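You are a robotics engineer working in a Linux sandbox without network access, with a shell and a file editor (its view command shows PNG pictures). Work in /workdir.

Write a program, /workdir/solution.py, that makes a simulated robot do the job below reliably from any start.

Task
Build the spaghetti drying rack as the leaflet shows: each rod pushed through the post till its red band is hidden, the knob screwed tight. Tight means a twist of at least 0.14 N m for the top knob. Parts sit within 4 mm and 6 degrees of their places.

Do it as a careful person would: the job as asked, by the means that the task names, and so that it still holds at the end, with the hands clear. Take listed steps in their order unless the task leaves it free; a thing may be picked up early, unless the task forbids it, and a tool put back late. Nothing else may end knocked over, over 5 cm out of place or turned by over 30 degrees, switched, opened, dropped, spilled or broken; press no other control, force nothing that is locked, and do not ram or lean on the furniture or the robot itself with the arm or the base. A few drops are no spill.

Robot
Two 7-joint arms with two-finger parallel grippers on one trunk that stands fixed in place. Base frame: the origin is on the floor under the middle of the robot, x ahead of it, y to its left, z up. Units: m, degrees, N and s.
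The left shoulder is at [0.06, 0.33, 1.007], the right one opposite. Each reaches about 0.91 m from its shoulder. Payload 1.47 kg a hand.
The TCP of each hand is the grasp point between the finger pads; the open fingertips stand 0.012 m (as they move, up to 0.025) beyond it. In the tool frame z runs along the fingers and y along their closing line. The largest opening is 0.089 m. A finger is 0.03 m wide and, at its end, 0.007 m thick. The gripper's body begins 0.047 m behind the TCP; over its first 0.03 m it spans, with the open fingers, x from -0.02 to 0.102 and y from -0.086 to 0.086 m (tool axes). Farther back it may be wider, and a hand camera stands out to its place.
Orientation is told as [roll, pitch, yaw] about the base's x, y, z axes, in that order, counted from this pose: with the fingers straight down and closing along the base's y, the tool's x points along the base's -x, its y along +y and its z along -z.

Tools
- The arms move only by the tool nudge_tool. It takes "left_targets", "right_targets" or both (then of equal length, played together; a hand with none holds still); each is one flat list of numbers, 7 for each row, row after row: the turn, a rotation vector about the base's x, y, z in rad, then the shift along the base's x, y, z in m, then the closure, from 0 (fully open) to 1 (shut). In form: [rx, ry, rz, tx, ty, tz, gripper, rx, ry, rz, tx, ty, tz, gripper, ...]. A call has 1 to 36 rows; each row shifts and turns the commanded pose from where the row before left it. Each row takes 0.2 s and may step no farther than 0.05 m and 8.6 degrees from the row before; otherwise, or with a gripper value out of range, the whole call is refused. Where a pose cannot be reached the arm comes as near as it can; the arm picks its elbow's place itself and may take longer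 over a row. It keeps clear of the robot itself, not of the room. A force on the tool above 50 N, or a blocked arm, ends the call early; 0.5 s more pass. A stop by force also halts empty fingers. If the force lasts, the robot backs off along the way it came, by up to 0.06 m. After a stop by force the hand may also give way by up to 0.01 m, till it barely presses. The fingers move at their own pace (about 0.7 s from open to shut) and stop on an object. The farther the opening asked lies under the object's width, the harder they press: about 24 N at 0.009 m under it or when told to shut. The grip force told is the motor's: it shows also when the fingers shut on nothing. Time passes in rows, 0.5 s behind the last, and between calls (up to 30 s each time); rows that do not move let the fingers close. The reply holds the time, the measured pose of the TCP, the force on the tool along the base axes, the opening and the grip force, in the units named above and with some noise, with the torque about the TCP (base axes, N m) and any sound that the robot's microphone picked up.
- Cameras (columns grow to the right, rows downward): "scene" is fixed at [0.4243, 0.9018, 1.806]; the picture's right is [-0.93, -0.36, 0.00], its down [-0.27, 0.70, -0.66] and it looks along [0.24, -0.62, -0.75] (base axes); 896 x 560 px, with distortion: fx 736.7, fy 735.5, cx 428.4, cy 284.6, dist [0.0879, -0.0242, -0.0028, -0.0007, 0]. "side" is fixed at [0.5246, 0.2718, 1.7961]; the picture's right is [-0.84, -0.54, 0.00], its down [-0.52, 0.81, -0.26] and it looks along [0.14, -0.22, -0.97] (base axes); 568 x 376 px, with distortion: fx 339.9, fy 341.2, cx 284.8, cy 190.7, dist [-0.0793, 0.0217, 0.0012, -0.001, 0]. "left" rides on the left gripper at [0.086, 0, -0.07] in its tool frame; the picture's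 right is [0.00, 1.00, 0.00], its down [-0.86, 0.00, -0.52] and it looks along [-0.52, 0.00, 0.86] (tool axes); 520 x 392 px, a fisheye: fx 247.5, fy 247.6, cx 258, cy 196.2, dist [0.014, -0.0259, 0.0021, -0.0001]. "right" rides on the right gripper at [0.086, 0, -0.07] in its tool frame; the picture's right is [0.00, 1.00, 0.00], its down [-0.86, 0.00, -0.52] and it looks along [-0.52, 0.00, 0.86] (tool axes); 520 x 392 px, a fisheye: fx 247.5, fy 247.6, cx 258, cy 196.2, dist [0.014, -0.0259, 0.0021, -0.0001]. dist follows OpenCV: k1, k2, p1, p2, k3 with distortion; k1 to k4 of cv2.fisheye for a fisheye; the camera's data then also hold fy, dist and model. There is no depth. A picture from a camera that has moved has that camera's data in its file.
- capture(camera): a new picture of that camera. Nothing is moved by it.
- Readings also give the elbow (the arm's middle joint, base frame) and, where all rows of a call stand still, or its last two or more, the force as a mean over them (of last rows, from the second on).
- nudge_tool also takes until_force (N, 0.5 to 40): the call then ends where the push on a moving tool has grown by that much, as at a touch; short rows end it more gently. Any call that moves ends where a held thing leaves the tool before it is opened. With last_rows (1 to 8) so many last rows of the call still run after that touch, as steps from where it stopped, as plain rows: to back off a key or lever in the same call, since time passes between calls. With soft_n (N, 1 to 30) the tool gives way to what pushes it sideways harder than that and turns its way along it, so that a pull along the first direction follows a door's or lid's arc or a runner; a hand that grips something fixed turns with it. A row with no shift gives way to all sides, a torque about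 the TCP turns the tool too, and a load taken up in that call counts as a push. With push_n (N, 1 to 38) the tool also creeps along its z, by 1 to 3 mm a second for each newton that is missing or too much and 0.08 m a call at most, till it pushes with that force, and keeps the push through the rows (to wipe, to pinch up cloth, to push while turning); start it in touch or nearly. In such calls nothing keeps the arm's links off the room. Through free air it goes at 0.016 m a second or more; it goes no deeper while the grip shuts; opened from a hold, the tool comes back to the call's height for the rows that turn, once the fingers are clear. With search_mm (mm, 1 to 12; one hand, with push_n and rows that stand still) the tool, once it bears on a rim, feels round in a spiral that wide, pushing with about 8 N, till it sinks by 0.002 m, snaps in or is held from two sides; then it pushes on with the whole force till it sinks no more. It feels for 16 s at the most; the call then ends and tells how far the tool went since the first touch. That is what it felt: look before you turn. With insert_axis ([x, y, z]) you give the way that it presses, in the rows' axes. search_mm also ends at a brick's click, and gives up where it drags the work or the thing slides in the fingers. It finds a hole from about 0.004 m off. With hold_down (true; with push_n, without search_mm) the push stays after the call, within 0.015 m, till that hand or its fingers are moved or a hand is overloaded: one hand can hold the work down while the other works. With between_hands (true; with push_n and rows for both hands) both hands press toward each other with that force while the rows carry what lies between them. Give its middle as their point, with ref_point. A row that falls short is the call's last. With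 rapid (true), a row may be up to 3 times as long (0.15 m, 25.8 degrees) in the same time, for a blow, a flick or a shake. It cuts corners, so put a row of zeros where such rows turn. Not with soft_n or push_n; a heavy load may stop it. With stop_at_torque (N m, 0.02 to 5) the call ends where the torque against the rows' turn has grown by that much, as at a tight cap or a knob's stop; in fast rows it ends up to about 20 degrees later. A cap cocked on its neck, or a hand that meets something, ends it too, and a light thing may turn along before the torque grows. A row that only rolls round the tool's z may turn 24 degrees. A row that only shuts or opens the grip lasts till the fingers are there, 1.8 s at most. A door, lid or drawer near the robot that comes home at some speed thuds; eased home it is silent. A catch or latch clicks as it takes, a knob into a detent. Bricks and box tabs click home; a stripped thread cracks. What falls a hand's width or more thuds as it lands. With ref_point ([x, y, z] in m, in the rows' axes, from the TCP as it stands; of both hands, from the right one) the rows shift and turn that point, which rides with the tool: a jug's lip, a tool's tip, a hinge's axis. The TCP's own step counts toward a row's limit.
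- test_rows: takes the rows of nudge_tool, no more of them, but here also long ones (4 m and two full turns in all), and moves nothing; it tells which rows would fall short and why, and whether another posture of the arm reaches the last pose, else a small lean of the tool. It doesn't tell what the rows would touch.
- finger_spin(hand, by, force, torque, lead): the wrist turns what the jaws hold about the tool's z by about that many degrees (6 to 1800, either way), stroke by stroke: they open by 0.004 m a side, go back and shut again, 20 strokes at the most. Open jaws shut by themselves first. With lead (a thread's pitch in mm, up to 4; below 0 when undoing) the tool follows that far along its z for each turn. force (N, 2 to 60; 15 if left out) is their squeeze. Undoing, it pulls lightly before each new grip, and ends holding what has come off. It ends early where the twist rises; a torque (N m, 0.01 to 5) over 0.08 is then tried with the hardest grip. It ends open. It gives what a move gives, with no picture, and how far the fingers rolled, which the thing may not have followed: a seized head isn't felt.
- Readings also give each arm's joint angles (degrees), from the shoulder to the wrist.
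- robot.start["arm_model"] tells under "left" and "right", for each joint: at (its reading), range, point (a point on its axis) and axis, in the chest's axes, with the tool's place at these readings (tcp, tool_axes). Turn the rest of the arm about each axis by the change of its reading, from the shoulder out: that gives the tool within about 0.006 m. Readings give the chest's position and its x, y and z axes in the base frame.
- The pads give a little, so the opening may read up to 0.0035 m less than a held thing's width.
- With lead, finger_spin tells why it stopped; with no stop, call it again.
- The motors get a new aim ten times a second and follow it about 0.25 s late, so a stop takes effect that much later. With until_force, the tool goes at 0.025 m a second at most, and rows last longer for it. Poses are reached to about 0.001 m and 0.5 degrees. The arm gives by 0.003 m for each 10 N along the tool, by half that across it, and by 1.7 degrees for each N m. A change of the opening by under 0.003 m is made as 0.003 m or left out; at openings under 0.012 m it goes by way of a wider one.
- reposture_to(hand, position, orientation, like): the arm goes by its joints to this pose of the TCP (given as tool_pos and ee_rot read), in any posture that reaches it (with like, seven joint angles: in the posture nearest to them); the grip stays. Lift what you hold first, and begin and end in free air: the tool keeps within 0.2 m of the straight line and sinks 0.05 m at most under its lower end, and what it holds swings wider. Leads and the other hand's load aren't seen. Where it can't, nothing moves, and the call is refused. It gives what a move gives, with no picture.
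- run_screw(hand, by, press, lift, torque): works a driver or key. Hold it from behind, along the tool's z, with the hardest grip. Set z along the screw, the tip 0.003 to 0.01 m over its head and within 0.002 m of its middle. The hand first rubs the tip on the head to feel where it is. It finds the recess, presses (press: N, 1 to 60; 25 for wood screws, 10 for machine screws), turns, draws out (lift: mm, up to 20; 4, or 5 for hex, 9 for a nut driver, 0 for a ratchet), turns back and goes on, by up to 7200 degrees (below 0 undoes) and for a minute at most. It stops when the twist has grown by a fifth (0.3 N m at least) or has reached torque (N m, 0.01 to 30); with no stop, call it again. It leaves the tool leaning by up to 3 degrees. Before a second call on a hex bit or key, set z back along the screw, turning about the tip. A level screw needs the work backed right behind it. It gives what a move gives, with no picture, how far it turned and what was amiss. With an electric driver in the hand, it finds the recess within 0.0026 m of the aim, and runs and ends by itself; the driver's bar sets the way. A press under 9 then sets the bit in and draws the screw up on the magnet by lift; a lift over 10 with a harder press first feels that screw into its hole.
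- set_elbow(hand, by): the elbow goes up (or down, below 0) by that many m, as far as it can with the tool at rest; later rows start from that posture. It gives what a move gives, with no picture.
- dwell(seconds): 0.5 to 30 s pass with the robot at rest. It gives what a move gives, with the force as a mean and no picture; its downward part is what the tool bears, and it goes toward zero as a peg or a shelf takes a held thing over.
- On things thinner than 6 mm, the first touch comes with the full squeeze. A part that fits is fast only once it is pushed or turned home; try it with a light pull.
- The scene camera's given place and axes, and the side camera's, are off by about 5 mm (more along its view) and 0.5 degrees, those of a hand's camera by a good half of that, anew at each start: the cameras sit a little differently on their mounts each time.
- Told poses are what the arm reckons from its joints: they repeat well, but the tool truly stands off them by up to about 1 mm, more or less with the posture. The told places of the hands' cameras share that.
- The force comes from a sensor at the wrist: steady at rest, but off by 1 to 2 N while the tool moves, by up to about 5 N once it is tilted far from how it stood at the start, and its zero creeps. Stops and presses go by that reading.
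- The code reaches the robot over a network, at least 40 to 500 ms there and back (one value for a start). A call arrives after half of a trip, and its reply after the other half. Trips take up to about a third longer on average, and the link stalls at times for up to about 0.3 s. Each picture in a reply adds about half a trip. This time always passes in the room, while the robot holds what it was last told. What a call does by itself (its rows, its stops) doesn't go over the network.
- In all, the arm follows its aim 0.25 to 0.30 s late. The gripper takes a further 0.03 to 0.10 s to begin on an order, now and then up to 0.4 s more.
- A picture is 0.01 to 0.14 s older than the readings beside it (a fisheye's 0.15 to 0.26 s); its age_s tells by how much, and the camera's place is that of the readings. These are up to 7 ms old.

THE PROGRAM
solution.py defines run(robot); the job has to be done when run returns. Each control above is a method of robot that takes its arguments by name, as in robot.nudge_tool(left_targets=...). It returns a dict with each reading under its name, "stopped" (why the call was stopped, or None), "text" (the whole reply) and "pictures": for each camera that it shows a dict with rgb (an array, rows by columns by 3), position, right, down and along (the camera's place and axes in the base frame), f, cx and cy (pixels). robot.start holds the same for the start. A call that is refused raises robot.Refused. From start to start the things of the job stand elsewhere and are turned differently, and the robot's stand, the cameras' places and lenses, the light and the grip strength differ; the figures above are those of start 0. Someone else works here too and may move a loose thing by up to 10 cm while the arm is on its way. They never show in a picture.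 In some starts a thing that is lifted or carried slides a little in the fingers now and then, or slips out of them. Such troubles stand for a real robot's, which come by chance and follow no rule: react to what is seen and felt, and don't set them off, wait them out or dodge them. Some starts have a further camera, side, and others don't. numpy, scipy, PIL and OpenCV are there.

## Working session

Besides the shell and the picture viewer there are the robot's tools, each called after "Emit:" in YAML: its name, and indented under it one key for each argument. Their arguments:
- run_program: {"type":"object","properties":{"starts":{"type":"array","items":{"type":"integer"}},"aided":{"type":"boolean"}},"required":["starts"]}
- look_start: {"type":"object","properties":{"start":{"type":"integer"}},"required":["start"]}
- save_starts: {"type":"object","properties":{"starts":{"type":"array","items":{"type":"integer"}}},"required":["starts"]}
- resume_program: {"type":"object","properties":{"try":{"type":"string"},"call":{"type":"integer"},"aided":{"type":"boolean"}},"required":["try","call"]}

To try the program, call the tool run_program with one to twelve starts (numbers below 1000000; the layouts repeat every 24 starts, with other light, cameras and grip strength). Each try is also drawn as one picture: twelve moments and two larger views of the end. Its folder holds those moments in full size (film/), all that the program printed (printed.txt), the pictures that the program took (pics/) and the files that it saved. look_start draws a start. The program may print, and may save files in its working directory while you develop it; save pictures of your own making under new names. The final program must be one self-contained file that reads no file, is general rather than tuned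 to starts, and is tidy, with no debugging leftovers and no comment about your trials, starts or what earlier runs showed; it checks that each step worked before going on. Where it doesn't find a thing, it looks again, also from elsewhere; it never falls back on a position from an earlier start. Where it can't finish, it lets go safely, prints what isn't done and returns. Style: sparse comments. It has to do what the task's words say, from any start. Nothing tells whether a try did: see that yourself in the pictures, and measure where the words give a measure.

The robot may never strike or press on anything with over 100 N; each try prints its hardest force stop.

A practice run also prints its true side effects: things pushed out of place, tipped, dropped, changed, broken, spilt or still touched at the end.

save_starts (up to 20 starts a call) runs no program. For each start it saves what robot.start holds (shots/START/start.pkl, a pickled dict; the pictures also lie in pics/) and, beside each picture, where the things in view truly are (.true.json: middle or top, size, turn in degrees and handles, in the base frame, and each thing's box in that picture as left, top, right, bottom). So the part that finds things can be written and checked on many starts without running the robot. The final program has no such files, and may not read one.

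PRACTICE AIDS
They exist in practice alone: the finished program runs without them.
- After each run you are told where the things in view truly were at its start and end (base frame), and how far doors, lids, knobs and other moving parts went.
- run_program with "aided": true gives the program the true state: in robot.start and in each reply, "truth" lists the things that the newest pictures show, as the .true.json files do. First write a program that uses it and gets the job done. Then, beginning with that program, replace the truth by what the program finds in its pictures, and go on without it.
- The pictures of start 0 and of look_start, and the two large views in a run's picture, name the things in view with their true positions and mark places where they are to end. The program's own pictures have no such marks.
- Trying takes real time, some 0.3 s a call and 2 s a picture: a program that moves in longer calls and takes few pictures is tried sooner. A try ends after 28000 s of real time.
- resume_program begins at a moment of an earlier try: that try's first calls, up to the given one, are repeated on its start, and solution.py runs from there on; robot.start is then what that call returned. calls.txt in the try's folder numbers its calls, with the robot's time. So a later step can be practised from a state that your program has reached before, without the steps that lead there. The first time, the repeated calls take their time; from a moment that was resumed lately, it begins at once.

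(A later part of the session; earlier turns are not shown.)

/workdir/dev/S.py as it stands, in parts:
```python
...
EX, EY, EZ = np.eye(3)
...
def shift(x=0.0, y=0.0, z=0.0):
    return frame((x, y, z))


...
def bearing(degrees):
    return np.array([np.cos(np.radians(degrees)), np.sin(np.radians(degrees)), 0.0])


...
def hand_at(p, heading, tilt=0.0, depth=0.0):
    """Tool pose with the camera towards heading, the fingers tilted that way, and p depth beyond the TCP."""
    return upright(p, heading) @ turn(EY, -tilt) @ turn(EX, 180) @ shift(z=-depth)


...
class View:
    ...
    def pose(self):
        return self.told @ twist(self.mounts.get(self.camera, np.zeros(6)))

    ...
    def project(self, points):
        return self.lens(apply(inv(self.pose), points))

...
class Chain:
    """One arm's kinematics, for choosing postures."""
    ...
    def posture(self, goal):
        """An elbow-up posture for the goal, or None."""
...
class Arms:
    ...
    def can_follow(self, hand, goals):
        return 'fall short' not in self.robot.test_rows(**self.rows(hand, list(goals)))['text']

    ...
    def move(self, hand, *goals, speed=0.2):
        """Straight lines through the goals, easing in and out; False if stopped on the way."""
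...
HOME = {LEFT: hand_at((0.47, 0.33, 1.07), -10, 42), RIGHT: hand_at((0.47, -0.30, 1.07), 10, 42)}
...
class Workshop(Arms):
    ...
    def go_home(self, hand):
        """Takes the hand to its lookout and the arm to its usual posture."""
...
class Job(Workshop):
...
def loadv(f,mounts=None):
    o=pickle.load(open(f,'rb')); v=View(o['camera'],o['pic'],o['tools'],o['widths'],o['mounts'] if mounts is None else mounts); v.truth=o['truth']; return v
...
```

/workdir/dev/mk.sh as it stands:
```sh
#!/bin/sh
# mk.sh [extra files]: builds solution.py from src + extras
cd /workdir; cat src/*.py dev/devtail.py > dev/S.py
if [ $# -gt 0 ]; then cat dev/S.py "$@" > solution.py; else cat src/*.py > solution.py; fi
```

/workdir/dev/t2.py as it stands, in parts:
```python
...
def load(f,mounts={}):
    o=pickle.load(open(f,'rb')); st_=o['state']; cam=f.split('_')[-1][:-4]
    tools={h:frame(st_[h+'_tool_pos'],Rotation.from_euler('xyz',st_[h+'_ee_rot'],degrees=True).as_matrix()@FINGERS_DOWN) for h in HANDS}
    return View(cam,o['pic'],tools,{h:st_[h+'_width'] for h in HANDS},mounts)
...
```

```bash
cd /workdir; cat > dev/short.sh <<'E'
#!/bin/sh
# short.sh folder from to [width]
sed -n "$2,$3p" runs/$1/log.txt | sed -e 's/mm \[/ [/g' -e 's/deg / /g' -e 's/  */ /g' -e 's/\[ /[/g' -e 's/ \]/]/g' -e 's/-0\. /0 /g' -e 's/-0\.\]/0]/g' -e 's/0\. /0 /g' -e 's/0\.\]/0]/g' -e 's/, /,/g' -e 's/; the commanded pose is now the measured one//' | cut -c1-${4:-170}
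E
grep -n "STEP rod [456]" runs/022_start61/log.txt; sh dev/short.sh 022_start61 104 146; echo; sh dev/short.sh 022_start50 96 135
```

```text
104:STEP rod 4 441.3 call 227
122:STEP rod 5 497.4 call 258
143:STEP rod 6 562.8 call 296
STEP rod 4 441.3 call 227
 v67 rack 0.98 [1.3 0.4 0] [0 0 2.] err [-1,2,-1]; 0.91 [0.2 0 0.1] [0 -0.1 -0.1] err [-1,1,-1]; tilt 0.1
 spin -19 -> -17; hand 76
 v68 refit rod 0.94 [0.7 -0.1 -0.4] [0.2 0 0] err [-2,0,0]
 v69 refit rod 0.93 [-0.4 -0.1 0.1] [0 0 0] err [-2,0,-1]
 feel right 30 went 26.3 True F[0.6 0.1 0.3]
 v70 hold rod 0.93 moved [-0.1 0.1 -0.3] [-0.1 -0.2 0] err [-2,0,0] w0.0119
 v71 hold rod 0.95 moved [0.7 -0.9 0.5] [0 0.1 0.1] err [-1,0,0] w0.0119
 v71 rack 0.93 [0.4 -0.2 0] [0 0 -0.3] err [-1,1,-1]; 0.73 [0.5 0.2 -0.6] [0.2 0.3 0] err [-1,0,-2]; tilt 0.4
 v72 hold rod 0.91 moved [0.2 0.1 0.2] [-0.1 -0.3 0] err [-1,0,0] w0.0119
 v72 rack 0.91 [-0.1 0 0] [0 0 0] err [-1,1,-1]; 0.73 [0 -0.2 0.1] [0 0.1 0.6] err [-1,0,-2]; tilt 0.5
 feel right 16 went 16.5 False F[0.4 0 -0.5]
 feel right 120 went 119.1 False F[-0.8 -2.2 -0.2]
 v73 hold rod 0.83 moved [0 -0.2 -0.1] [0.1 0 0] err [-1,0,-2] w0.0115
 v73 rack 0.91 [0.1 -0.9 0] [0 0 0] err [-2,1,-1]; 0.80 [-0.7 -0.7 0] [-0.2 0 -0.1] err [-2,0,-2]; tilt 0.5
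 feel right 17 went 14.6 False F[-3.4 -6. 1.5]
 v75 rack 0.93 [-0.8 1.4 0] [0 0 0] err [-1,1,-1]; 0.81 [-0.7 0.7 -0.4] [0.1 -0.1 -1.] err [-1,1,-2]; tilt 0.4
 band 0
STEP rod 5 497.4 call 258
 v76 rack 0.98 [0.2 -0.2 0] [0 0 -0.1] err [-1,1,-1]; 0.89 [0.3 0.6 0.8] [-0.1 -0.2 0] err [0,1,-1]; tilt 0.2
 v77 rack 0.97 [-0.2 -0.3 0] [0 0 0] err [-1,1,-1]; 0.90 [0.1 -0.1 0] [0 0 -0.3] err [0,1,-1]; tilt 0.3
 spin -29 -> -28; hand 87
 v78 rack 0.98 [-0.1 -0.4 0] [0 0 -3.3] err [0,1,-1]; 0.90 [0 -0.1 0] [0 0 -0.1] err [0,1,-1]; tilt 0.2
 spin 7 -> 6; hand 94
 v79 refit rod 0.94 [0.5 -0.2 0] [-0.1 0 0] err [-2,1,0]
 v80 refit rod 0.95 [0.1 0.1 -0.5] [0 0 0] err [-2,1,0]
 feel right 30 went 27.4 True F[1.1 0.4 0.4]
 v81 hold rod 0.78 moved [0.2 0 -0.1] [0.1 -0.4 -0.1] err [-1,0,-1] w0.0119
 v82 hold rod 0.91 moved [0.5 -0.7 0.2] [0.1 0.4 0.1] err [-2,-1,0] w0.0119
 v82 rack 0.95 [0.5 0 0] [0 0 -0.2] err [0,1,-1]; 0.78 [0.2 -0.9 -0.6] [-0.2 0.3 1.3] err [-1,0,-2]; tilt 0.5
 v83 hold rod 0.89 moved [0.1 0.1 0] [-0.1 -0.2 0] err [-2,0,0] w0.0119
 v83 rack 0.94 [0.3 -0.5 0] [0 0 0.1] err [-1,1,-1]; 0.74 [0 -0.3 -0.1] [0 0.1 -0.2] err [-1,0,-2]; tilt 0.7
 feel right 16 went 16.6 False F[0.4 -0.1 -0.1]
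 feel right 119 went 118.2 False F[-1.6 -2.5 -0.3]
 v84 hold rod 0.74 moved [0 -0.3 0] [0.1 0.1 0] err [-1,0,0] w0.0115
 v84 rack 0.97 [0.2 -0.5 0] [0 0 0.2] err [-2,1,-1]; 0.79 [-0.2 -0.5 -0.1] [-0.1 -0.4 0.1] err [-2,1,-2]; tilt 0.4
 feel right 19 went 20.4 False F[0 0.3 -0.2]
 v86 rack 0.94 [-0.6 0.8 -0.1] [0 0 0] err [-1,1,-1]; 0.80 [-0.3 0.8 0.2] [0.1 0.1 -1.9] err [-1,0,-2]; tilt 0.5
 band 0
STEP rod 6 562.8 call 296
 v87 rack 0.98 [0.4 -0.1 0] [0 0 2.5] err [-1,2,-1]; 0.90 [0.3 0.1 0.1] [0 -0.1 0] err [-1,1,0]; tilt 0.2
 spin -18 -> -17; hand 76
 v88 refit rod 0.94 [0.6 -0.2 -0.4] [0.1 0.1 0] err [-2,0,-1]

 spin -20 -> -14; hand 66
 v64 rack 0.97 [0 0 0] [0 0 0] err [1,2,-1]; 0.90 [-0.1 0.2 -0.4] [0.1 0 0.5] err [1,1,-1]; tilt 0.2
 v65 rack 0.98 [-1.7 0.9 0] [0 0 0.7] err [1,2,-1]; 0.88 [-0.2 0.2 -0.1] [0 0.1 0.4] err [1,1,-2]; tilt 0.4
 spin -14 -> -10; hand 84
 v66 refit rod 0.96 [0.1 0.6 -0.4] [0.2 -0.2 0] err [0,0,0]
 v67 refit rod 0.97 [0 -0.3 -0.1] [0 0 0] err [-1,0,0]
 feel right 30 went 28.3 False F[0.3 -0.3 2.4]
 [call 218 nudge_tool t444.9] stopped in row 5 (right hand): the held thing left the tool 
Trouble with rod 4: the right hand did not arrive (stopped in row 5 (right hand): the held thing left the tool).
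 v70 rack 0.86 [-2.5 14. 0] [0 0 0.6] err [1,1,-1]; 0.20 [0.3 0.2 -1.4] [0.6 0.3 -0.6] err [-14,-6,-2]; tilt 1.0
 band 29
 knob_at 0.83 mid [0.549 0.326 0.765] axis [-0.02 0.06 1.]
 knob_at 0.52 mid [0.651 -0.346 0.749] axis [-0.89 0.46 -0.07]
 v70 survey [('fee',0.86,[1,1,-1]),('pos',0.2,[-14,-6,-2]),('rod',0.71,[16,-15,-7]),('kno',0.83,[2,0,-1])] rods 7
STEP rod 4 466.1 call 229
 v71 rack 0.80 [-0.6 0.3 0] [0 0 0.1] err [1,1,-1]; 0.17 [-0.4 -0.4 -0.1] [0.6 -0.4 0.1] err [-16,-5,-2]; tilt 1.3
 v72 rack 0.83 [0.3 0.2 0] [0 0 0] err [1,1,-1]; 0.15 [0 -0.5 -0.3] [0.3 -0.5 0.2] err [-14,-4,-4]; tilt 1.6
 v73 refit rod 0.96 [-1.5 2.4 -0.8] [0.6 0.1 0] err [0,1,0]
 v74 refit rod 0.97 [-0.2 0 -0.2] [0.1 0 0] err [0,0,0]
 feel right 30 went 26.1 True F[0.3 -0.7 0.1]
 v75 hold rod 0.88 moved [-0.7 -0.3 -0.4] [-0.1 0.7 0.1] err [-1,0,0] w0.0117
 v76 hold rod 0.95 moved [1.2 0.1 1.4] [-0.1 -0.6 0] err [0,1,0] w0.0117
 v76 rack 0.86 [-0.1 -0.8 0.1] [0 0 -0.1] err [1,1,-1]; 0.12 [0 -0.9 -0.6] [0.7 0.1 -0.6] err [-11,-8,-4]; tilt 2.2
 v77 hold rod 0.95 moved [0.2 -0.3 0] [0 0 0] err [1,0,0] w0.0117
 v77 rack 0.87 [0 0 0] [0 0 0] err [1,1,-1]; 0.09 [-0.2 -0.2 0.2] [0.1 -0.1 -0.1] err [-11,-7,-4]; tilt 2.3
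 feel right 16 went 16.4 False F[-0.1 -0.8 -0.5]
 feel right 120 went 111.1 False F[-3.4 -14.9 -1.4]
 v78 hold rod 0.14 moved [-6. 0.9 -16.5] [-2.7 13.8 1.9] err [25,75,28] w0.0121
Trouble with rod 4: the rod does not sit well in the fingers.
 v85 rack 0.37 [-8.8 0.4 0.3] [0 0 0.3] err [2,-13,0]; 0.24 [0.5 2.3 -0.5] [1. 0.1 2.3] err [-17,-27,-4]; tilt 3.3
 band 0
 knob_at 0.80 mid [0.549 0.353 0.766] axis [0 0.01 1.]
 knob_at 0.57 mid [0.657 -0.324 0.76] axis [-0.44 -0.9 0.01]
 knob_at 0.52 mid [0.68 -0.239 0.767] axis [-0.23 -0.92 -0.31]
 v85 survey [('fee',0.37,[0,1,0]),('pos',0.24,[20,15,-3]),('rod',0.74,[13,-17,19]),('kno',0.8,[1,0,0])] rods 8
STEP rod 4 583.9 call 282
 v86 rack 0.91 [0.8 -0.2 0] [0 0 0] err [0,2,0]; 0.21 [-0.1 0.3 -0.1] [-0.3 -0.1 0] err [19,15,-3]; tilt 2.8
 v87 rack 0.83 [0.2 -0.4 0] [0 0 0.1] err [1,2,0]; 0.25 [0 0.6 -0.1] [-0.1 0.2 0.8] err [9,17,-4]; tilt 2.8
Trouble with rod 4: the fingers missed the post.
 v94 rack 0.80 [-1. 0.3 0] [0 0 0] err [1,1,0]; 0.13 [1.8 2. 2.3] [1. -0.2 0.2] err [18,16,-1]; tilt 3.8
```

```bash
cd /workdir; sh dev/short.sh 022_start70 240 268; echo; sh dev/short.sh 022_start67 252 282 140; echo;  sh dev/short.sh 022_start49 1 16 140; echo; sh dev/short.sh 022_start53 246 272 140
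```

```text
 v143 rack 0.23 [-0.6 -0.1 0] [0 0 0.3] err [0,-2,0]; 0.82 [-0.1 0.2 0.3] [0 0.1 0] err [1,-1,0]; tilt 0.2
 spin 80 -> 56; hand 100
 v144 rack 0.17 [-0.4 -0.2 0] [0 0 -0.5] err [0,-2,0]; 0.87 [-0.1 0.2 -0.3] [0.1 -0.2 0] err [0,-2,0]; tilt 0.0
 v145 rack 0.07 [-0.8 0.2 0] [0 0 1.7] err [-1,-3,0]; 0.67 [-0.9 1.8 -0.8] [0.5 0.1 0] err [-3,-2,-3]; tilt 0.5
 spin 33 -> 9; hand 70
 v146 rack 0.07 [-0.9 -0.2 0] [0 0 1.8] err [-1,-5,0]; 0.75 [-0.3 0.4 0.4] [0.1 0.2 0] err [-3,-3,-2]; tilt 1.0
 spin 15 -> 11; hand 85
 knob_at 0.71 mid [0.555 0.355 0.766] axis [-0.07 0.03 1.]
 v149 refit knob 0.79 [-0.7 -0.3 -1.7] [0 0 0] err [-1,-1,-2]
 v150 refit knob 0.76 [-0.2 -0.2 0] [0 0 0] err [-1,-1,-2]
 feel left 30 went 30.0 False F[0 -0.2 0.3]
 v151 hold knob 0.82 moved [-0.8 0.9 0.6] [0 -0.9 0] err [-2,-2,-4] w0.0334
Trouble with the knob: no free way for the left hand.
 feel left 87 went 41.0 True F[0 0 0.5]
 v154 rack 0.13 [-4.4 0.7 0] [0 0 1.4] err [-1,-7,0]; 0.64 [1.1 -3.4 1.3] [-0.4 -0.5 0] err [0,-1,-1]; tilt 0.5
 rise inf None
 knob_at 0.82 mid [0.556 0.354 0.765] axis [0 0.04 1.]
 knob_at 0.26 mid [1.108 -0.102 0.764] axis [1. 0.02 -0.01]
 v154 survey [('fee',0.13,[-1,-7,0]),('pos',0.67,[1,0,-1]),('kno',0.82,[0,-2,-1])] rods 0
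STEP the knob 1063.7 call 521
 knob_at 0.69 mid [0.556 0.355 0.767] axis [-0.05 0.02 1.]
 v157 refit knob 0.77 [-0.4 -0.6 -2.2] [0 0 0] err [-1,-2,-2]
 v158 refit knob 0.77 [0 0.1 0.1] [0 0 0] err [-1,-2,-1]
 feel left 30 went 30.0 False F[0.1 0.1 0.2]
 v159 hold knob 0.77 moved [-0.3 0.8 0.5] [0 -1.7 0] err [-2,-2,-3] w0.0334
Trouble with the knob: no free way for the left hand.
 feel left 87 went 40.8 True F[0 0.3 0.7]
 v166 rack 0.08 [-1. -1. 0] [0 0 0.7] err [-1,-8,0]; 0.61 [-0.8 -1.1 -0.4] [-0.2 0 0] err [1,-1,-1]; tilt 0.3
 rise inf None

 v146 rack 0.15 [-1.2 -2.6 0] [0 0 -0.5] err [5,-1,-2]; 0.66 [-0.6 1.9 0.3] [0.6 0.1 0] err [6,1,2]; tilt 2.5
 spin 17 -> -3; hand 75
 v147 rack 0.12 [-1. -0.5 0] [0 0 0.6] err [4,1,-2]; 0.69 [-0.3 0.6 -0.4] [0.1 0.1 0] err [6,2,1]; tilt 3.0
 spin 11 -> 11; hand 86
 knob_at 0.74 mid [0.606 0.347 0.765] axis [-0.06 0.06 1.]
 v150 refit knob 0.77 [0.2 0.4 2.2] [0 0 0] err [1,0,1]
 v151 refit knob 0.71 [-0.1 0.4 1.] [0 0 0] err [1,0,2]
 feel left 30 went 30.6 False F[0.1 0.3 -0.1]
 v152 hold knob 0.80 moved [-0.4 -1. 1.9] [0.1 -1.5 0] err [0,1,0] w0.0336
Trouble with the knob: no free way for the left hand.
 feel left 89 went 41.8 True F[0.1 0.5 -0.1]
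 v155 rack 0.23 [-1.8 -2.1 0] [0 0 2.5] err [2,3,-2]; 0.41 [1. -0.2 0.5] [-0.6 1. 0] err [6,-1,2]; tilt 3.1
 rise inf None
 knob_at 0.86 mid [0.611 0.343 0.764] axis [0.16 0.01 -0.99]
 v155 survey [('fee',0.23,[-1,-5,4]),('pos',0.31,[1,2,9]),('kno',0.86,[5,-4,-2])] rods 0
STEP the knob 912.8 call 560
 v156 rack 0.56 [3.8 -0.8 0] [0 0 0.6] err [3,-5,4]; 0.39 [-0.3 0.3 0.1] [-0.4 -0.3 0] err [0,3,9]; tilt 2.1
 v157 rack 0.45 [0.1 0 0] [0 0 1.3] err [3,-5,4]; 0.32 [0.1 0 0.4] [-0.3 0 0] err [0,4,9]; tilt 2.0
Trouble with the knob: the rack is not where it was.
 v164 rack 0.60 [-4.1 1.3 -0.1] [0 0 -1.8] err [-1,-5,4]; 0.49 [-1.1 -2.2 -6.1] [1.1 -0.9 0] err [-3,-1,3]; tilt 2.0
 rise inf None
 knob_at 0.59 mid [0.605 0.346 0.768] axis [-0.06 -0.01 1.]
 v164 survey [('fee',0.6,[-1,-5,4]),('pos',0.5,[-2,-1,2]),('kno',0.59,[-1,-1,2])] rods 0
STEP the knob 964.7 call 585
 v165 rack 0.53 [4.3 -1. 0] [0 0 0.6] err [3,-5,4]; 0.55 [0.2 0.6 -1.2] [-0.9 0 0] err [-3,2,1]; tilt 1.2
 v166 rack 0.44 [0 -0.5 0] [0 0 1.9] err [3,-6,4]; 0.42 [-0.1 0 -0.2] [-0.2 -0.1 0] err [-3,2,1]; tilt 1.0
Trouble with the knob: the rack is not where it was.
 [call 604 reposture_to t1001.6] stopped (left hand): the force on the tool passed its limit at 62 N (the readings are from after the stop) 
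 [call 605 nudge_tool t1004.1] ['stops so far: 1,the hardest at 62 N']
 [call 607 nudge_tool t1008.7] ['stops so far: 1,the hardest at 62 N']
 [call 609 nudge_tool t1012.5] ['stops so far: 1,the hardest at 62 N']

STEP finding the parts 0.0 call 0
 knob_at 0.80 mid [0.551 0.28 0.765] axis [0.03 0.02 1.]
 knob_at 0.37 mid [0.721 -0.098 0.761] axis [-0.11 0.98 0.18]
 knob_at 0.54 mid [0.712 -0.303 0.764] axis [0 0.97 -0.26]
STEP the lower foot 51.9 call 20
 site [0.566 0.126 0.7403] room 0.14272559
 knob_at 0.32 mid [0.551 0.288 0.748] axis [0.99 0.12 -0.01]
Trouble with the lower foot: the knob is not where it was.
 knob_at 0.72 mid [0.58 0.376 0.765] axis [-0.03 -0.03 1.]
 knob_at 0.25 mid [1.108 0.001 0.765] axis [0.87 -0.5 0.01]
 knob_at 0.55 mid [0.718 -0.215 0.76] axis [-0.1 -0.99 -0.06]
 v14 survey [('upp',0.97,[0,-1,0]),('low',0.94,[0,0,0]),('kno',0.72,[0,-1,-1])] rods 9
STEP the lower foot 99.8 call 32
Trouble with the lower foot: no free way for the left hand.
 knob_at 0.75 mid [0.58 0.376 0.766] axis [-0.02 -0.01 1.]
 knob_at 0.49 mid [0.721 -0.126 0.762] axis [-0.07 -0.98 -0.16]

 feel left 30 went 30.0 False F[0.3 0.4 -0.7]
 v147 hold knob 0.83 moved [0 0.4 0.8] [-0.1 -1. 0] err [-3,1,-2] w0.0336
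 v149 hold knob 0.63 moved [0.9 -0.1 -1.8] [0 0 0] err [-1,0,-1] w0.0336
 v149 rack 0.30 [1.2 -1.2 0] [0 0 1.1] err [-4,-2,-1]; 0.61 [-0.5 2.1 1.3] [-0.2 -0.1 0] err [0,-1,-1]; tilt 0.9
 v151 hold knob 0.65 moved [-0.4 -0.1 0] [0 0.2 0] err [-1,0,-1] w0.0336
 v151 rack 0.19 [1.2 -0.2 0] [0 0 0.3] err [-4,-3,-1]; 0.65 [-0.3 0.7 0.9] [0 0 0] err [1,-1,0]; tilt 0.9
 feel left 14 went 5.8 True F[-0.1 0.5 -0.4]
 v153 hold knob 0.62 moved [0.6 0.1 0.1] [-0.1 -0.4 0] err [-1,0,-2] w0.0336
 v155 hold knob 0.65 moved [-0.7 -0.3 0] [0 0.4 0] err [-1,0,-1] w0.0336
 v155 rack 0.30 [2.1 -0.6 0] [0 0 0.6] err [-5,-5,-1]; 0.71 [-0.7 0.2 0.5] [0 0.1 0] err [1,-1,0]; tilt 0.9
 v157 hold knob 0.64 moved [0.4 0 0.1] [-0.1 -0.2 0] err [-1,1,-1] w0.0336
 v157 rack 0.32 [1.1 -0.4 0] [0 0 0.8] err [-6,-6,-1]; 0.68 [-0.3 -0.2 0.2] [-0.1 0 0] err [1,-1,0]; tilt 0.8
 feel left 14 went 6.7 True F[0.1 0.5 -0.5]
 v159 hold knob 0.60 moved [0 0.3 -0.2] [-0.2 -0.3 0] err [-1,1,-2] w0.0336
 v161 hold knob 0.64 moved [-0.1 -0.3 0.2] [0 -0.1 0] err [-1,1,-1] w0.0336
 v161 rack 0.31 [0.1 -0.1 0] [0 0 -0.2] err [-6,-6,-1]; 0.72 [-0.3 -0.3 0.5] [-0.1 0.1 0] err [1,0,1]; tilt 0.7
 v163 hold knob 0.64 moved [-0.1 0.2 0.1] [0.1 0.2 0] err [-1,0,-2] w0.0336
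 v163 rack 0.35 [0 -0.1 0] [0 0 1.9] err [-6,-6,-1]; 0.71 [-0.2 -0.1 0.4] [-0.1 0 0] err [1,0,1]; tilt 0.6
 feel left 14 went 7.7 True F[-0.2 0.5 -0.1]
 v165 hold knob 0.61 moved [0.2 -0.3 0.1] [0 -0.5 0] err [-1,1,-2] w0.0336
 [call 547 nudge_tool t1086.4] ['heard: thud']
STEP tightening the knob 1086.4 call 547
Trouble with tightening the knob: the fingers missed the foot.
 v168 rack 0.25 [-7.4 -1.5 0] [0 0 -2.] err [-3,-19,-1]; 0.28 [-1.4 -0.6 0.1] [0.1 -0.9 0] err [5,-17,1]; tilt 1.4
 rise inf None
 knob_at 0.91 mid [0.659 -0.065 0.757] axis [-0.22 -0.98 0.05]
 v168 survey [('fee',0.25,[-1,0,-2]),('pos',0.18,[-6,-3,1]),('kno',0.91,[0,1,0])] rods 0
```

```bash
cd /workdir; for s in 49 50 51 53 58 61 67 70; do echo $s: $(grep repost runs/022_start$s/calls.txt | awk '{printf "%s(%ds) ", $1, $2}' | cut -c1-200); done; sed -n 214,229p runs/022_start50/calls.txt | tr '\n' ';'; echo; grep -n "STEP rod 9" runs/022_start51/log.txt | head -3; sh dev/short.sh 022_start51 114 122 200; tail -22 runs/022_start51/log.txt | cut -c1-160 | grep -v knob_at
```

```text
49: 1(3s) 2(7s) 28(51s) 40(99s) 76(134s) 85(149s) 218(375s) 256(434s) 295(491s) 334(549s) 374(606s) 414(663s) 453(718s) 519(813s) 559(874s) 632(990s) 675(1054s) 688(1071s) 697(1086s) 704(1106s) 745(1151s)
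50: 1(3s) 2(7s) 28(56s) 111(213s) 159(299s) 190(352s) 228(418s) 257(464s) 298(536s) 317(566s) 326(583s) 357(649s) 366(667s) 397(729s) 417(767s) 437(799s) 446(817s) 477(880s) 486(897s) 517(955s) 526(974s)
51: 1(3s) 2(7s) 103(185s) 160(286s) 202(354s) 245(429s) 284(490s) 303(519s) 312(534s) 351(603s) 394(666s) 441(737s) 484(804s) 559(912s) 644(1029s) 679(1078s) 713(1127s) 747(1176s) 782(1226s)
53: 1(3s) 2(7s) 17(39s) 177(337s) 231(441s) 268(508s) 312(585s) 345(644s) 385(715s) 425(786s) 456(840s) 493(906s) 525(963s) 549(1011s) 622(1116s)
58: 1(3s) 2(7s) 17(35s) 214(362s) 251(420s) 289(478s) 329(535s) 422(666s) 528(820s) 598(924s) 710(1089s) 738(1131s) 747(1147s) 772(1370s)
61: 1(3s) 2(7s) 17(39s) 29(60s) 128(236s) 179(319s) 213(374s) 255(441s) 289(497s) 330(562s) 361(613s) 400(676s) 433(728s) 471(787s) 503(848s)
67: 1(3s) 2(6s) 32(35s) 65(113s) 218(307s) 269(382s) 303(432s) 340(486s) 372(532s) 409(584s) 442(631s) 481(686s) 525(754s) 533(770s) 578(834s) 601(875s) 641(911s) 671(949s) 680(964s) 706(1001s) 715(1017s)
70: 1(3s) 2(6s) 28(57s) 153(307s) 190(373s) 222(431s) 264(512s) 315(603s) 355(673s) 394(740s) 465(857s) 536(972s) 597(1062s) 646(1119s) 659(1142s) 668(1160s) 713(1220s) 726(1241s) 735(1261s) 780(1320s) 79
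214 388.7 s nudge_tool;215 390.4 s nudge_tool;216 392.0 s nudge_tool;217 394.6 s nudge_tool;218 400.4 s nudge_tool;219 400.6 s capture;220 402.4 s nudge_tool;221 403.6 s nudge_tool;222 405.8 s nudge_tool;223 406.1 s capture;224 406.5 s capture;225 408.8 s nudge_tool;226 409.1 s test_rows;227 412.9 s nudge_tool;228 418.1 s reposture_to;229 420.8 s nudge_tool;
244:STEP rod 9 912.2 call 496
260:STEP rod 9 961.5 call 530
269:STEP rod 9 1002.6 call 557
 feel right 30 went 27.3 True F[2.1 -1. 0.7]
 v76 hold rod 0.72 moved [0 -0.4 -0.2] [0.1 -0.4 0] err [-2,0,0] w0.0116
 [call 247 nudge_tool t480.4] stopped in row 8 (right hand): the held thing left the tool 
Trouble with rod 4: the right hand did not arrive (stopped in row 8 (right hand): the held thing left the tool).
 v83 rack 0.91 [-0.8 0.4 -0.2] [0 0 -0.1] err [-1,0,-1]; 0.81 [-0.1 0.5 -1.1] [0 -0.7 -0.2] err [-1,0,-2]; tilt 0.2
 band 0
 knob_at 0.79 mid [0.523 0.339 0.764] axis [0.08 0.02 1.]
 v83 survey [('fee',0.91,[-1,0,-1]),('pos',0.81,[-1,0,-2]),('kno',0.79,[-1,0,-2])] rods 6
STEP rod 4 534.6 call 270
  feel right 14 went 5.9 True F[0.2 0.  1. ]
STEP rod 9 1149.2 call 645
  v183 rack 0.99 [0.1 0.2 0. ]mm [0. 0. 0.]deg err [-1, 1, -1]; 0.80 [-0.  -0.1  0.2]mm [-0.1 -0.  -0.1]deg err [-1, 0, -1]; tilt 0.2
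  v184 rack 0.98 [-0.  -0.3 -0. ]mm [0. 0. 0.]deg err [-1, 1, -1]; 0.82 [ 0.5  0.1 -0.1]mm [ 0.  -0.1 -0.1]deg err [-1, 0, -1]; tilt 0.1
  v185 refit rod 0.93 [-0.   2.4  0.2]mm [-0.5 -0.1  0. ]deg err [0, -1, 1]
  v186 refit rod 0.92 [0.2 0.9 0.5]mm [-0.3  0.  -0. ]deg err [0, -1, 2]
  feel right 30 went 30.4 False F[0.  0.  0.1]
  v187 hold rod 0.98 moved [-0.4 -0.2  0.9]mm [ 0.  -0.3 -0.4]deg err [0, 0, 1] w0.0116
  v188 hold rod 0.99 moved [-0.1 -0.1  0.2]mm [ 0.   0.  -0.1]deg err [0, 0, 1] w0.0116
  feel right 14 went 5.8 True F[ 0.1  0.  -0.2]
STEP rod 9 1199.5 call 675
  v189 rack 0.95 [ 0.3  0.2 -0. ]mm [-0.  0. -0.]deg err [-1, 1, -1]; 0.78 [-0.1  0.2 -0.4]mm [0.  0.1 0.2]deg err [-1, 1, -1]; tilt 0.2
  v190 rack 0.98 [-0.4 -0.1 -0. ]mm [-0.  0. -0.]deg err [-1, 1, -1]; 0.80 [ 0.1 -0.1  0. ]mm [-0.  -0.1 -0. ]deg err [-1, 0, -1]; tilt 0.1
  v191 refit rod 0.91 [-0.1  1.9 -0.1]mm [-0.4  0.3 -0. ]deg err [0, -1, 1]
  v192 refit rod 0.93 [0.  1.2 0.5]mm [-0.3  0.  -0. ]deg err [0, -1, 2]
  feel right 30 went 29.6 False F[ 0.1 -0.1  0. ]
  v193 hold rod 0.99 moved [-0.3  0.5  0.9]mm [-0.  -0.2 -0. ]deg err [0, -1, 1] w0.0116
  v194 hold rod 0.99 moved [ 0.2 -0.2  0.4]mm [ 0.  -0.1 -0. ]deg err [0, 0, 1] w0.0116
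  feel right 14 went 5.4 True F[0.3 0.  0.5]
STEP rod 9 1248.0 call 704
Not done: rod 9 and what follows it.
real 2229
```

```bash
cd /workdir; cat > dev/x1.py <<'E'

def run(robot):
    J=Job(robot)
    for h in (RIGHT,LEFT): J.go_home(h)
    def pj(h,t): print(t,np.round(J.reading[h+'_joint angles']).astype(int).tolist(),end=' ')
    def mv(h,t,*g):
        ok=J.can_follow(h,g)
        if ok: ok=J.move(h,*g,speed=0.24)
        if t or not ok: pj(h,t+('' if ok else '!'))
    pj(RIGHT,'home'); print()
    site=np.array([0.57,0.1,0.74])
    for k,(x,y,yaw) in ((0,(0.72,-0.12,-11)),(2,(0.68,-0.2,13)),(5,(0.66,-0.36,11)),(8,(0.614,-0.437,0)),(8,(0.74,-0.37,18))):
        mv(RIGHT,'pick',hand_at(np.array([x,y,0.766+.04])-0.07*bearing(yaw),yaw,58,0.035))
        hole=site+(0.126+0.021*k)*EZ
        mv(RIGHT,'',shift(z=.04)@J.aim[RIGHT],hand_at(hole-0.25*bearing(80),80,58,0.035))
        mv(RIGHT,'in',hand_at(hole-0.07*bearing(80),80,58,0.035))
        mv(RIGHT,'',hand_at(hole-0.18*bearing(80)+.04*EZ,80,58,0.035))
        mv(RIGHT,'home',HOME[RIGHT]); print()
    pj(LEFT,'home')
    for hd in (116,60,0,-25):
        mv(LEFT,f'top{hd}',hand_at(site+0.32*EZ,hd))
    mv(LEFT,'home',HOME[LEFT]); print()
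E
sh dev/mk.sh dev/x1.py; cat > dev/t1.py <<'E'
from S import *
st0=pickle.load(open('../shots/3/start.pkl','rb'))
c=Chain(st0,RIGHT)
for x,y,yaw,z in ((0.614,-0.437,0,0.746),(0.684,-0.444,11,.766),(0.66,-0.36,0,.746),(0.635,-0.336,-18,.766),(0.739,-0.368,18,.766)):
    for tilt,off in ((58,.07),(50,.09),(42,.1)):
        g=hand_at(np.array([x,y,z])-off*bearing(yaw),yaw,tilt,0.04)
        print([None if j is None else np.round(np.degrees(j)).astype(int).tolist() for j in (c.posture(g),c.posture(shift(z=.07)@g))])
    print()
E
cd dev; python3 t1.py
```

```text
[[-27, 43, 1, 152, -23, -72, -7], None]
[[-28, 33, 1, 157, -24, -59, -6], None]
[[-28, 24, 1, 158, -26, -44, -2], [-11, -1, 1, 145, 130, 9, -138]]

[[-34, 42, 1, 135, -46, -55, 3], [-21, 12, 0, 135, 125, 32, -147]]
[[-20, 19, 0, 132, 125, 29, -150], [-19, 8, 0, 135, 112, 24, -134]]
[[-17, 18, 0, 131, 112, 20, -135], [-16, 7, 1, 135, 93, 17, -113]]

[[-7, 43, 1, 148, -6, -69, -2], [-7, 26, 1, 155, -7, -59, 0]]
[[-7, 34, 1, 153, -6, -57, -1], [-8, 16, 1, 158, -8, -44, 1]]
[[-7, 25, 1, 154, -7, -41, 0], [-9, 8, 1, 157, -12, -27, 4]]

[None, [9, 2, 0, 147, -134, 32, 154]]
[[9, 11, 0, 145, -136, 30, 158], [7, -2, 0, 147, -123, 22, 141]]
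[[5, 10, 0, 142, -127, 19, 146], [3, -3, 0, 146, -104, 14, 120]]

[[-25, 45, 1, 125, -48, -50, 8], [-12, 18, 0, 125, 123, 30, -144]]
[[-27, 38, 1, 127, -55, -40, 15], [-10, 15, 1, 126, 109, 22, -130]]
[[-31, 34, 5, 124, -72, -27, 31], [-9, 14, 1, 127, 88, 17, -108]]
```

Emit:
run_program:
  starts: [51]

```text
start 51: the program ran to its end; ended at 106 s after 62 calls; force stops 0; side effects: none; picture: runs/023_start51/film.png
truly, at the start (base frame, m): lower foot middle [0.735, 0.121, 0.754], turned -75.0 degrees; upper foot middle [0.726, 0.328, 0.762], turned 3.0 degrees; rack post middle [0.69, 0.423, 0.766], turned -87.0 degrees; drying rod middle [0.742, -0.136, 0.766], turned -11.0 degrees; drying rod middle [0.737, -0.165, 0.766], turned -11.0 degrees; drying rod middle [0.732, -0.193, 0.766], turned -11.0 degrees; drying rod middle [0.726, -0.222, 0.766], turned -11.0 degrees; drying rod middle [0.721, -0.252, 0.766], turned -11.0 degrees; drying rod middle [0.715, -0.279, 0.766], turned -11.0 degrees; drying rod middle [0.71, -0.307, 0.766], turned -11.0 degrees; drying rod middle [0.705, -0.337, 0.766], turned -11.0 degrees; drying rod middle [0.699, -0.364, 0.766], turned -11.0 degrees; top knob middle [0.524, 0.339, 0.766], turned 123.0 degrees; post board middle [0.692, 0.372, 0.751], turned -87.0 degrees; tumbler middle [0.416, -0.764, 0.674], turned 180.0 degrees
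truly, at the end (base frame, m): lower foot middle [0.735, 0.121, 0.754], turned -75.0 degrees; upper foot middle [0.726, 0.328, 0.762], turned 3.0 degrees; rack post middle [0.69, 0.423, 0.766], turned -87.0 degrees; drying rod middle [0.742, -0.136, 0.766], turned -11.0 degrees; drying rod middle [0.737, -0.165, 0.766], turned -11.0 degrees; drying rod middle [0.732, -0.193, 0.766], turned -11.0 degrees; drying rod middle [0.726, -0.222, 0.766], turned -11.0 degrees; drying rod middle [0.721, -0.252, 0.766], turned -11.0 degrees; drying rod middle [0.715, -0.279, 0.766], turned -11.0 degrees; drying rod middle [0.71, -0.307, 0.766], turned -11.0 degrees; drying rod middle [0.705, -0.337, 0.766], turned -11.0 degrees; drying rod middle [0.699, -0.364, 0.766], turned -11.0 degrees; top knob middle [0.524, 0.339, 0.766], turned 123.0 degrees; post board middle [0.692, 0.372, 0.751], turned -87.0 degrees; rod board middle [0.721, -0.251, 0.753], turned -101.0 degrees
home [4, -42, 0, 154, 9, 26, -14] 
pick [-90, -60, 119, 128, 16, -15, 56] in [-140, -51, 140, 98, -78, -75, 49] home [-173, 20, 173, 122, -172, -36, 166] 
pick [-54, 31, 61, 136, -167, 30, 141] in [-22, 50, 49, 89, -147, -36, 83] home [-169, 20, 171, 122, -174, -36, 167] 
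pick [-94, 59, 72, 136, -166, 19, 100] in [-22, 44, 51, 86, -150, -40, 92] home [-83, -41, 47, 130, -111, -63, 109] 
pick [-72, 40, 48, 160, -10, -56, -35] in [-54, 65, 96, 118, -38, 29, -32] home [-135, 52, 143, 151, -48, 38, 28] 
pick [-60, 46, 41, 132, -33, -32, -22] in [-53, 67, 96, 118, -40, 30, -31] home [-136, 52, 143, 151, -48, 38, 28] 
home [-3, -42, 1, 153, 18, 28, -25] top116 [-107, -31, 111, 80, 29, 88, 122] top60 [-113, -26, 122, 80, 22, 86, 71] top0 [-118, -23, 130, 80, 17, 85, 14] top-25 [-121, -21, 135, 80, 15, 84, -10] home [-141, 52, 143, 151, -42, 36, 19]
```

```bash
cd /workdir; cat > dev/t1.py <<'E'
from S import *
ims=[]
for R,n in (('022_start53',150),('022_start53',151),('022_start53',164),('022_start53',165),('022_start58',175),('022_start58',176)):
    v=loadv(f'../runs/{R}/v{n:03d}.pkl'); T={t['name']:t for t in v.truth or [] if 'centre' in t}
    c=np.array(T['rack post']['centre'])+0.16*EZ; u=v.project(c).astype(int)
    print(n,v.camera,T['rack post']['centre'],T['rack post'].get('tilt'),T.get('top knob',{}).get('centre'),round(norm(c-v.pose[:3,3]),3))
    im=cv2.copyMakeBorder(v.rgb[:,:,::-1],100,100,100,100,0)[u[1]+40:u[1]+160,u[0]+55:u[0]+145]
    ims.append(cv2.resize(im,None,fx=2.5,fy=2.5,interpolation=cv2.INTER_CUBIC))
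cv2.imwrite('v/a.png',np.hstack(ims))
E
cd dev; python3 t1.py
```

```text
150 left [0.577, 0.038, 0.903] 0 [0.577, 0.039, 1.088] 0.14
151 right [0.577, 0.038, 0.903] 0 [0.577, 0.039, 1.088] 0.266
164 left [0.577, 0.038, 0.903] 0 [0.578, 0.037, 1.084] 0.137
165 right [0.577, 0.038, 0.903] 0 [0.578, 0.037, 1.084] 0.266
175 left [0.574, 0.028, 0.904] 0 [0.574, 0.028, 1.078] 0.142
176 right [0.574, 0.028, 0.904] 0 [0.574, 0.028, 1.078] 0.271
```

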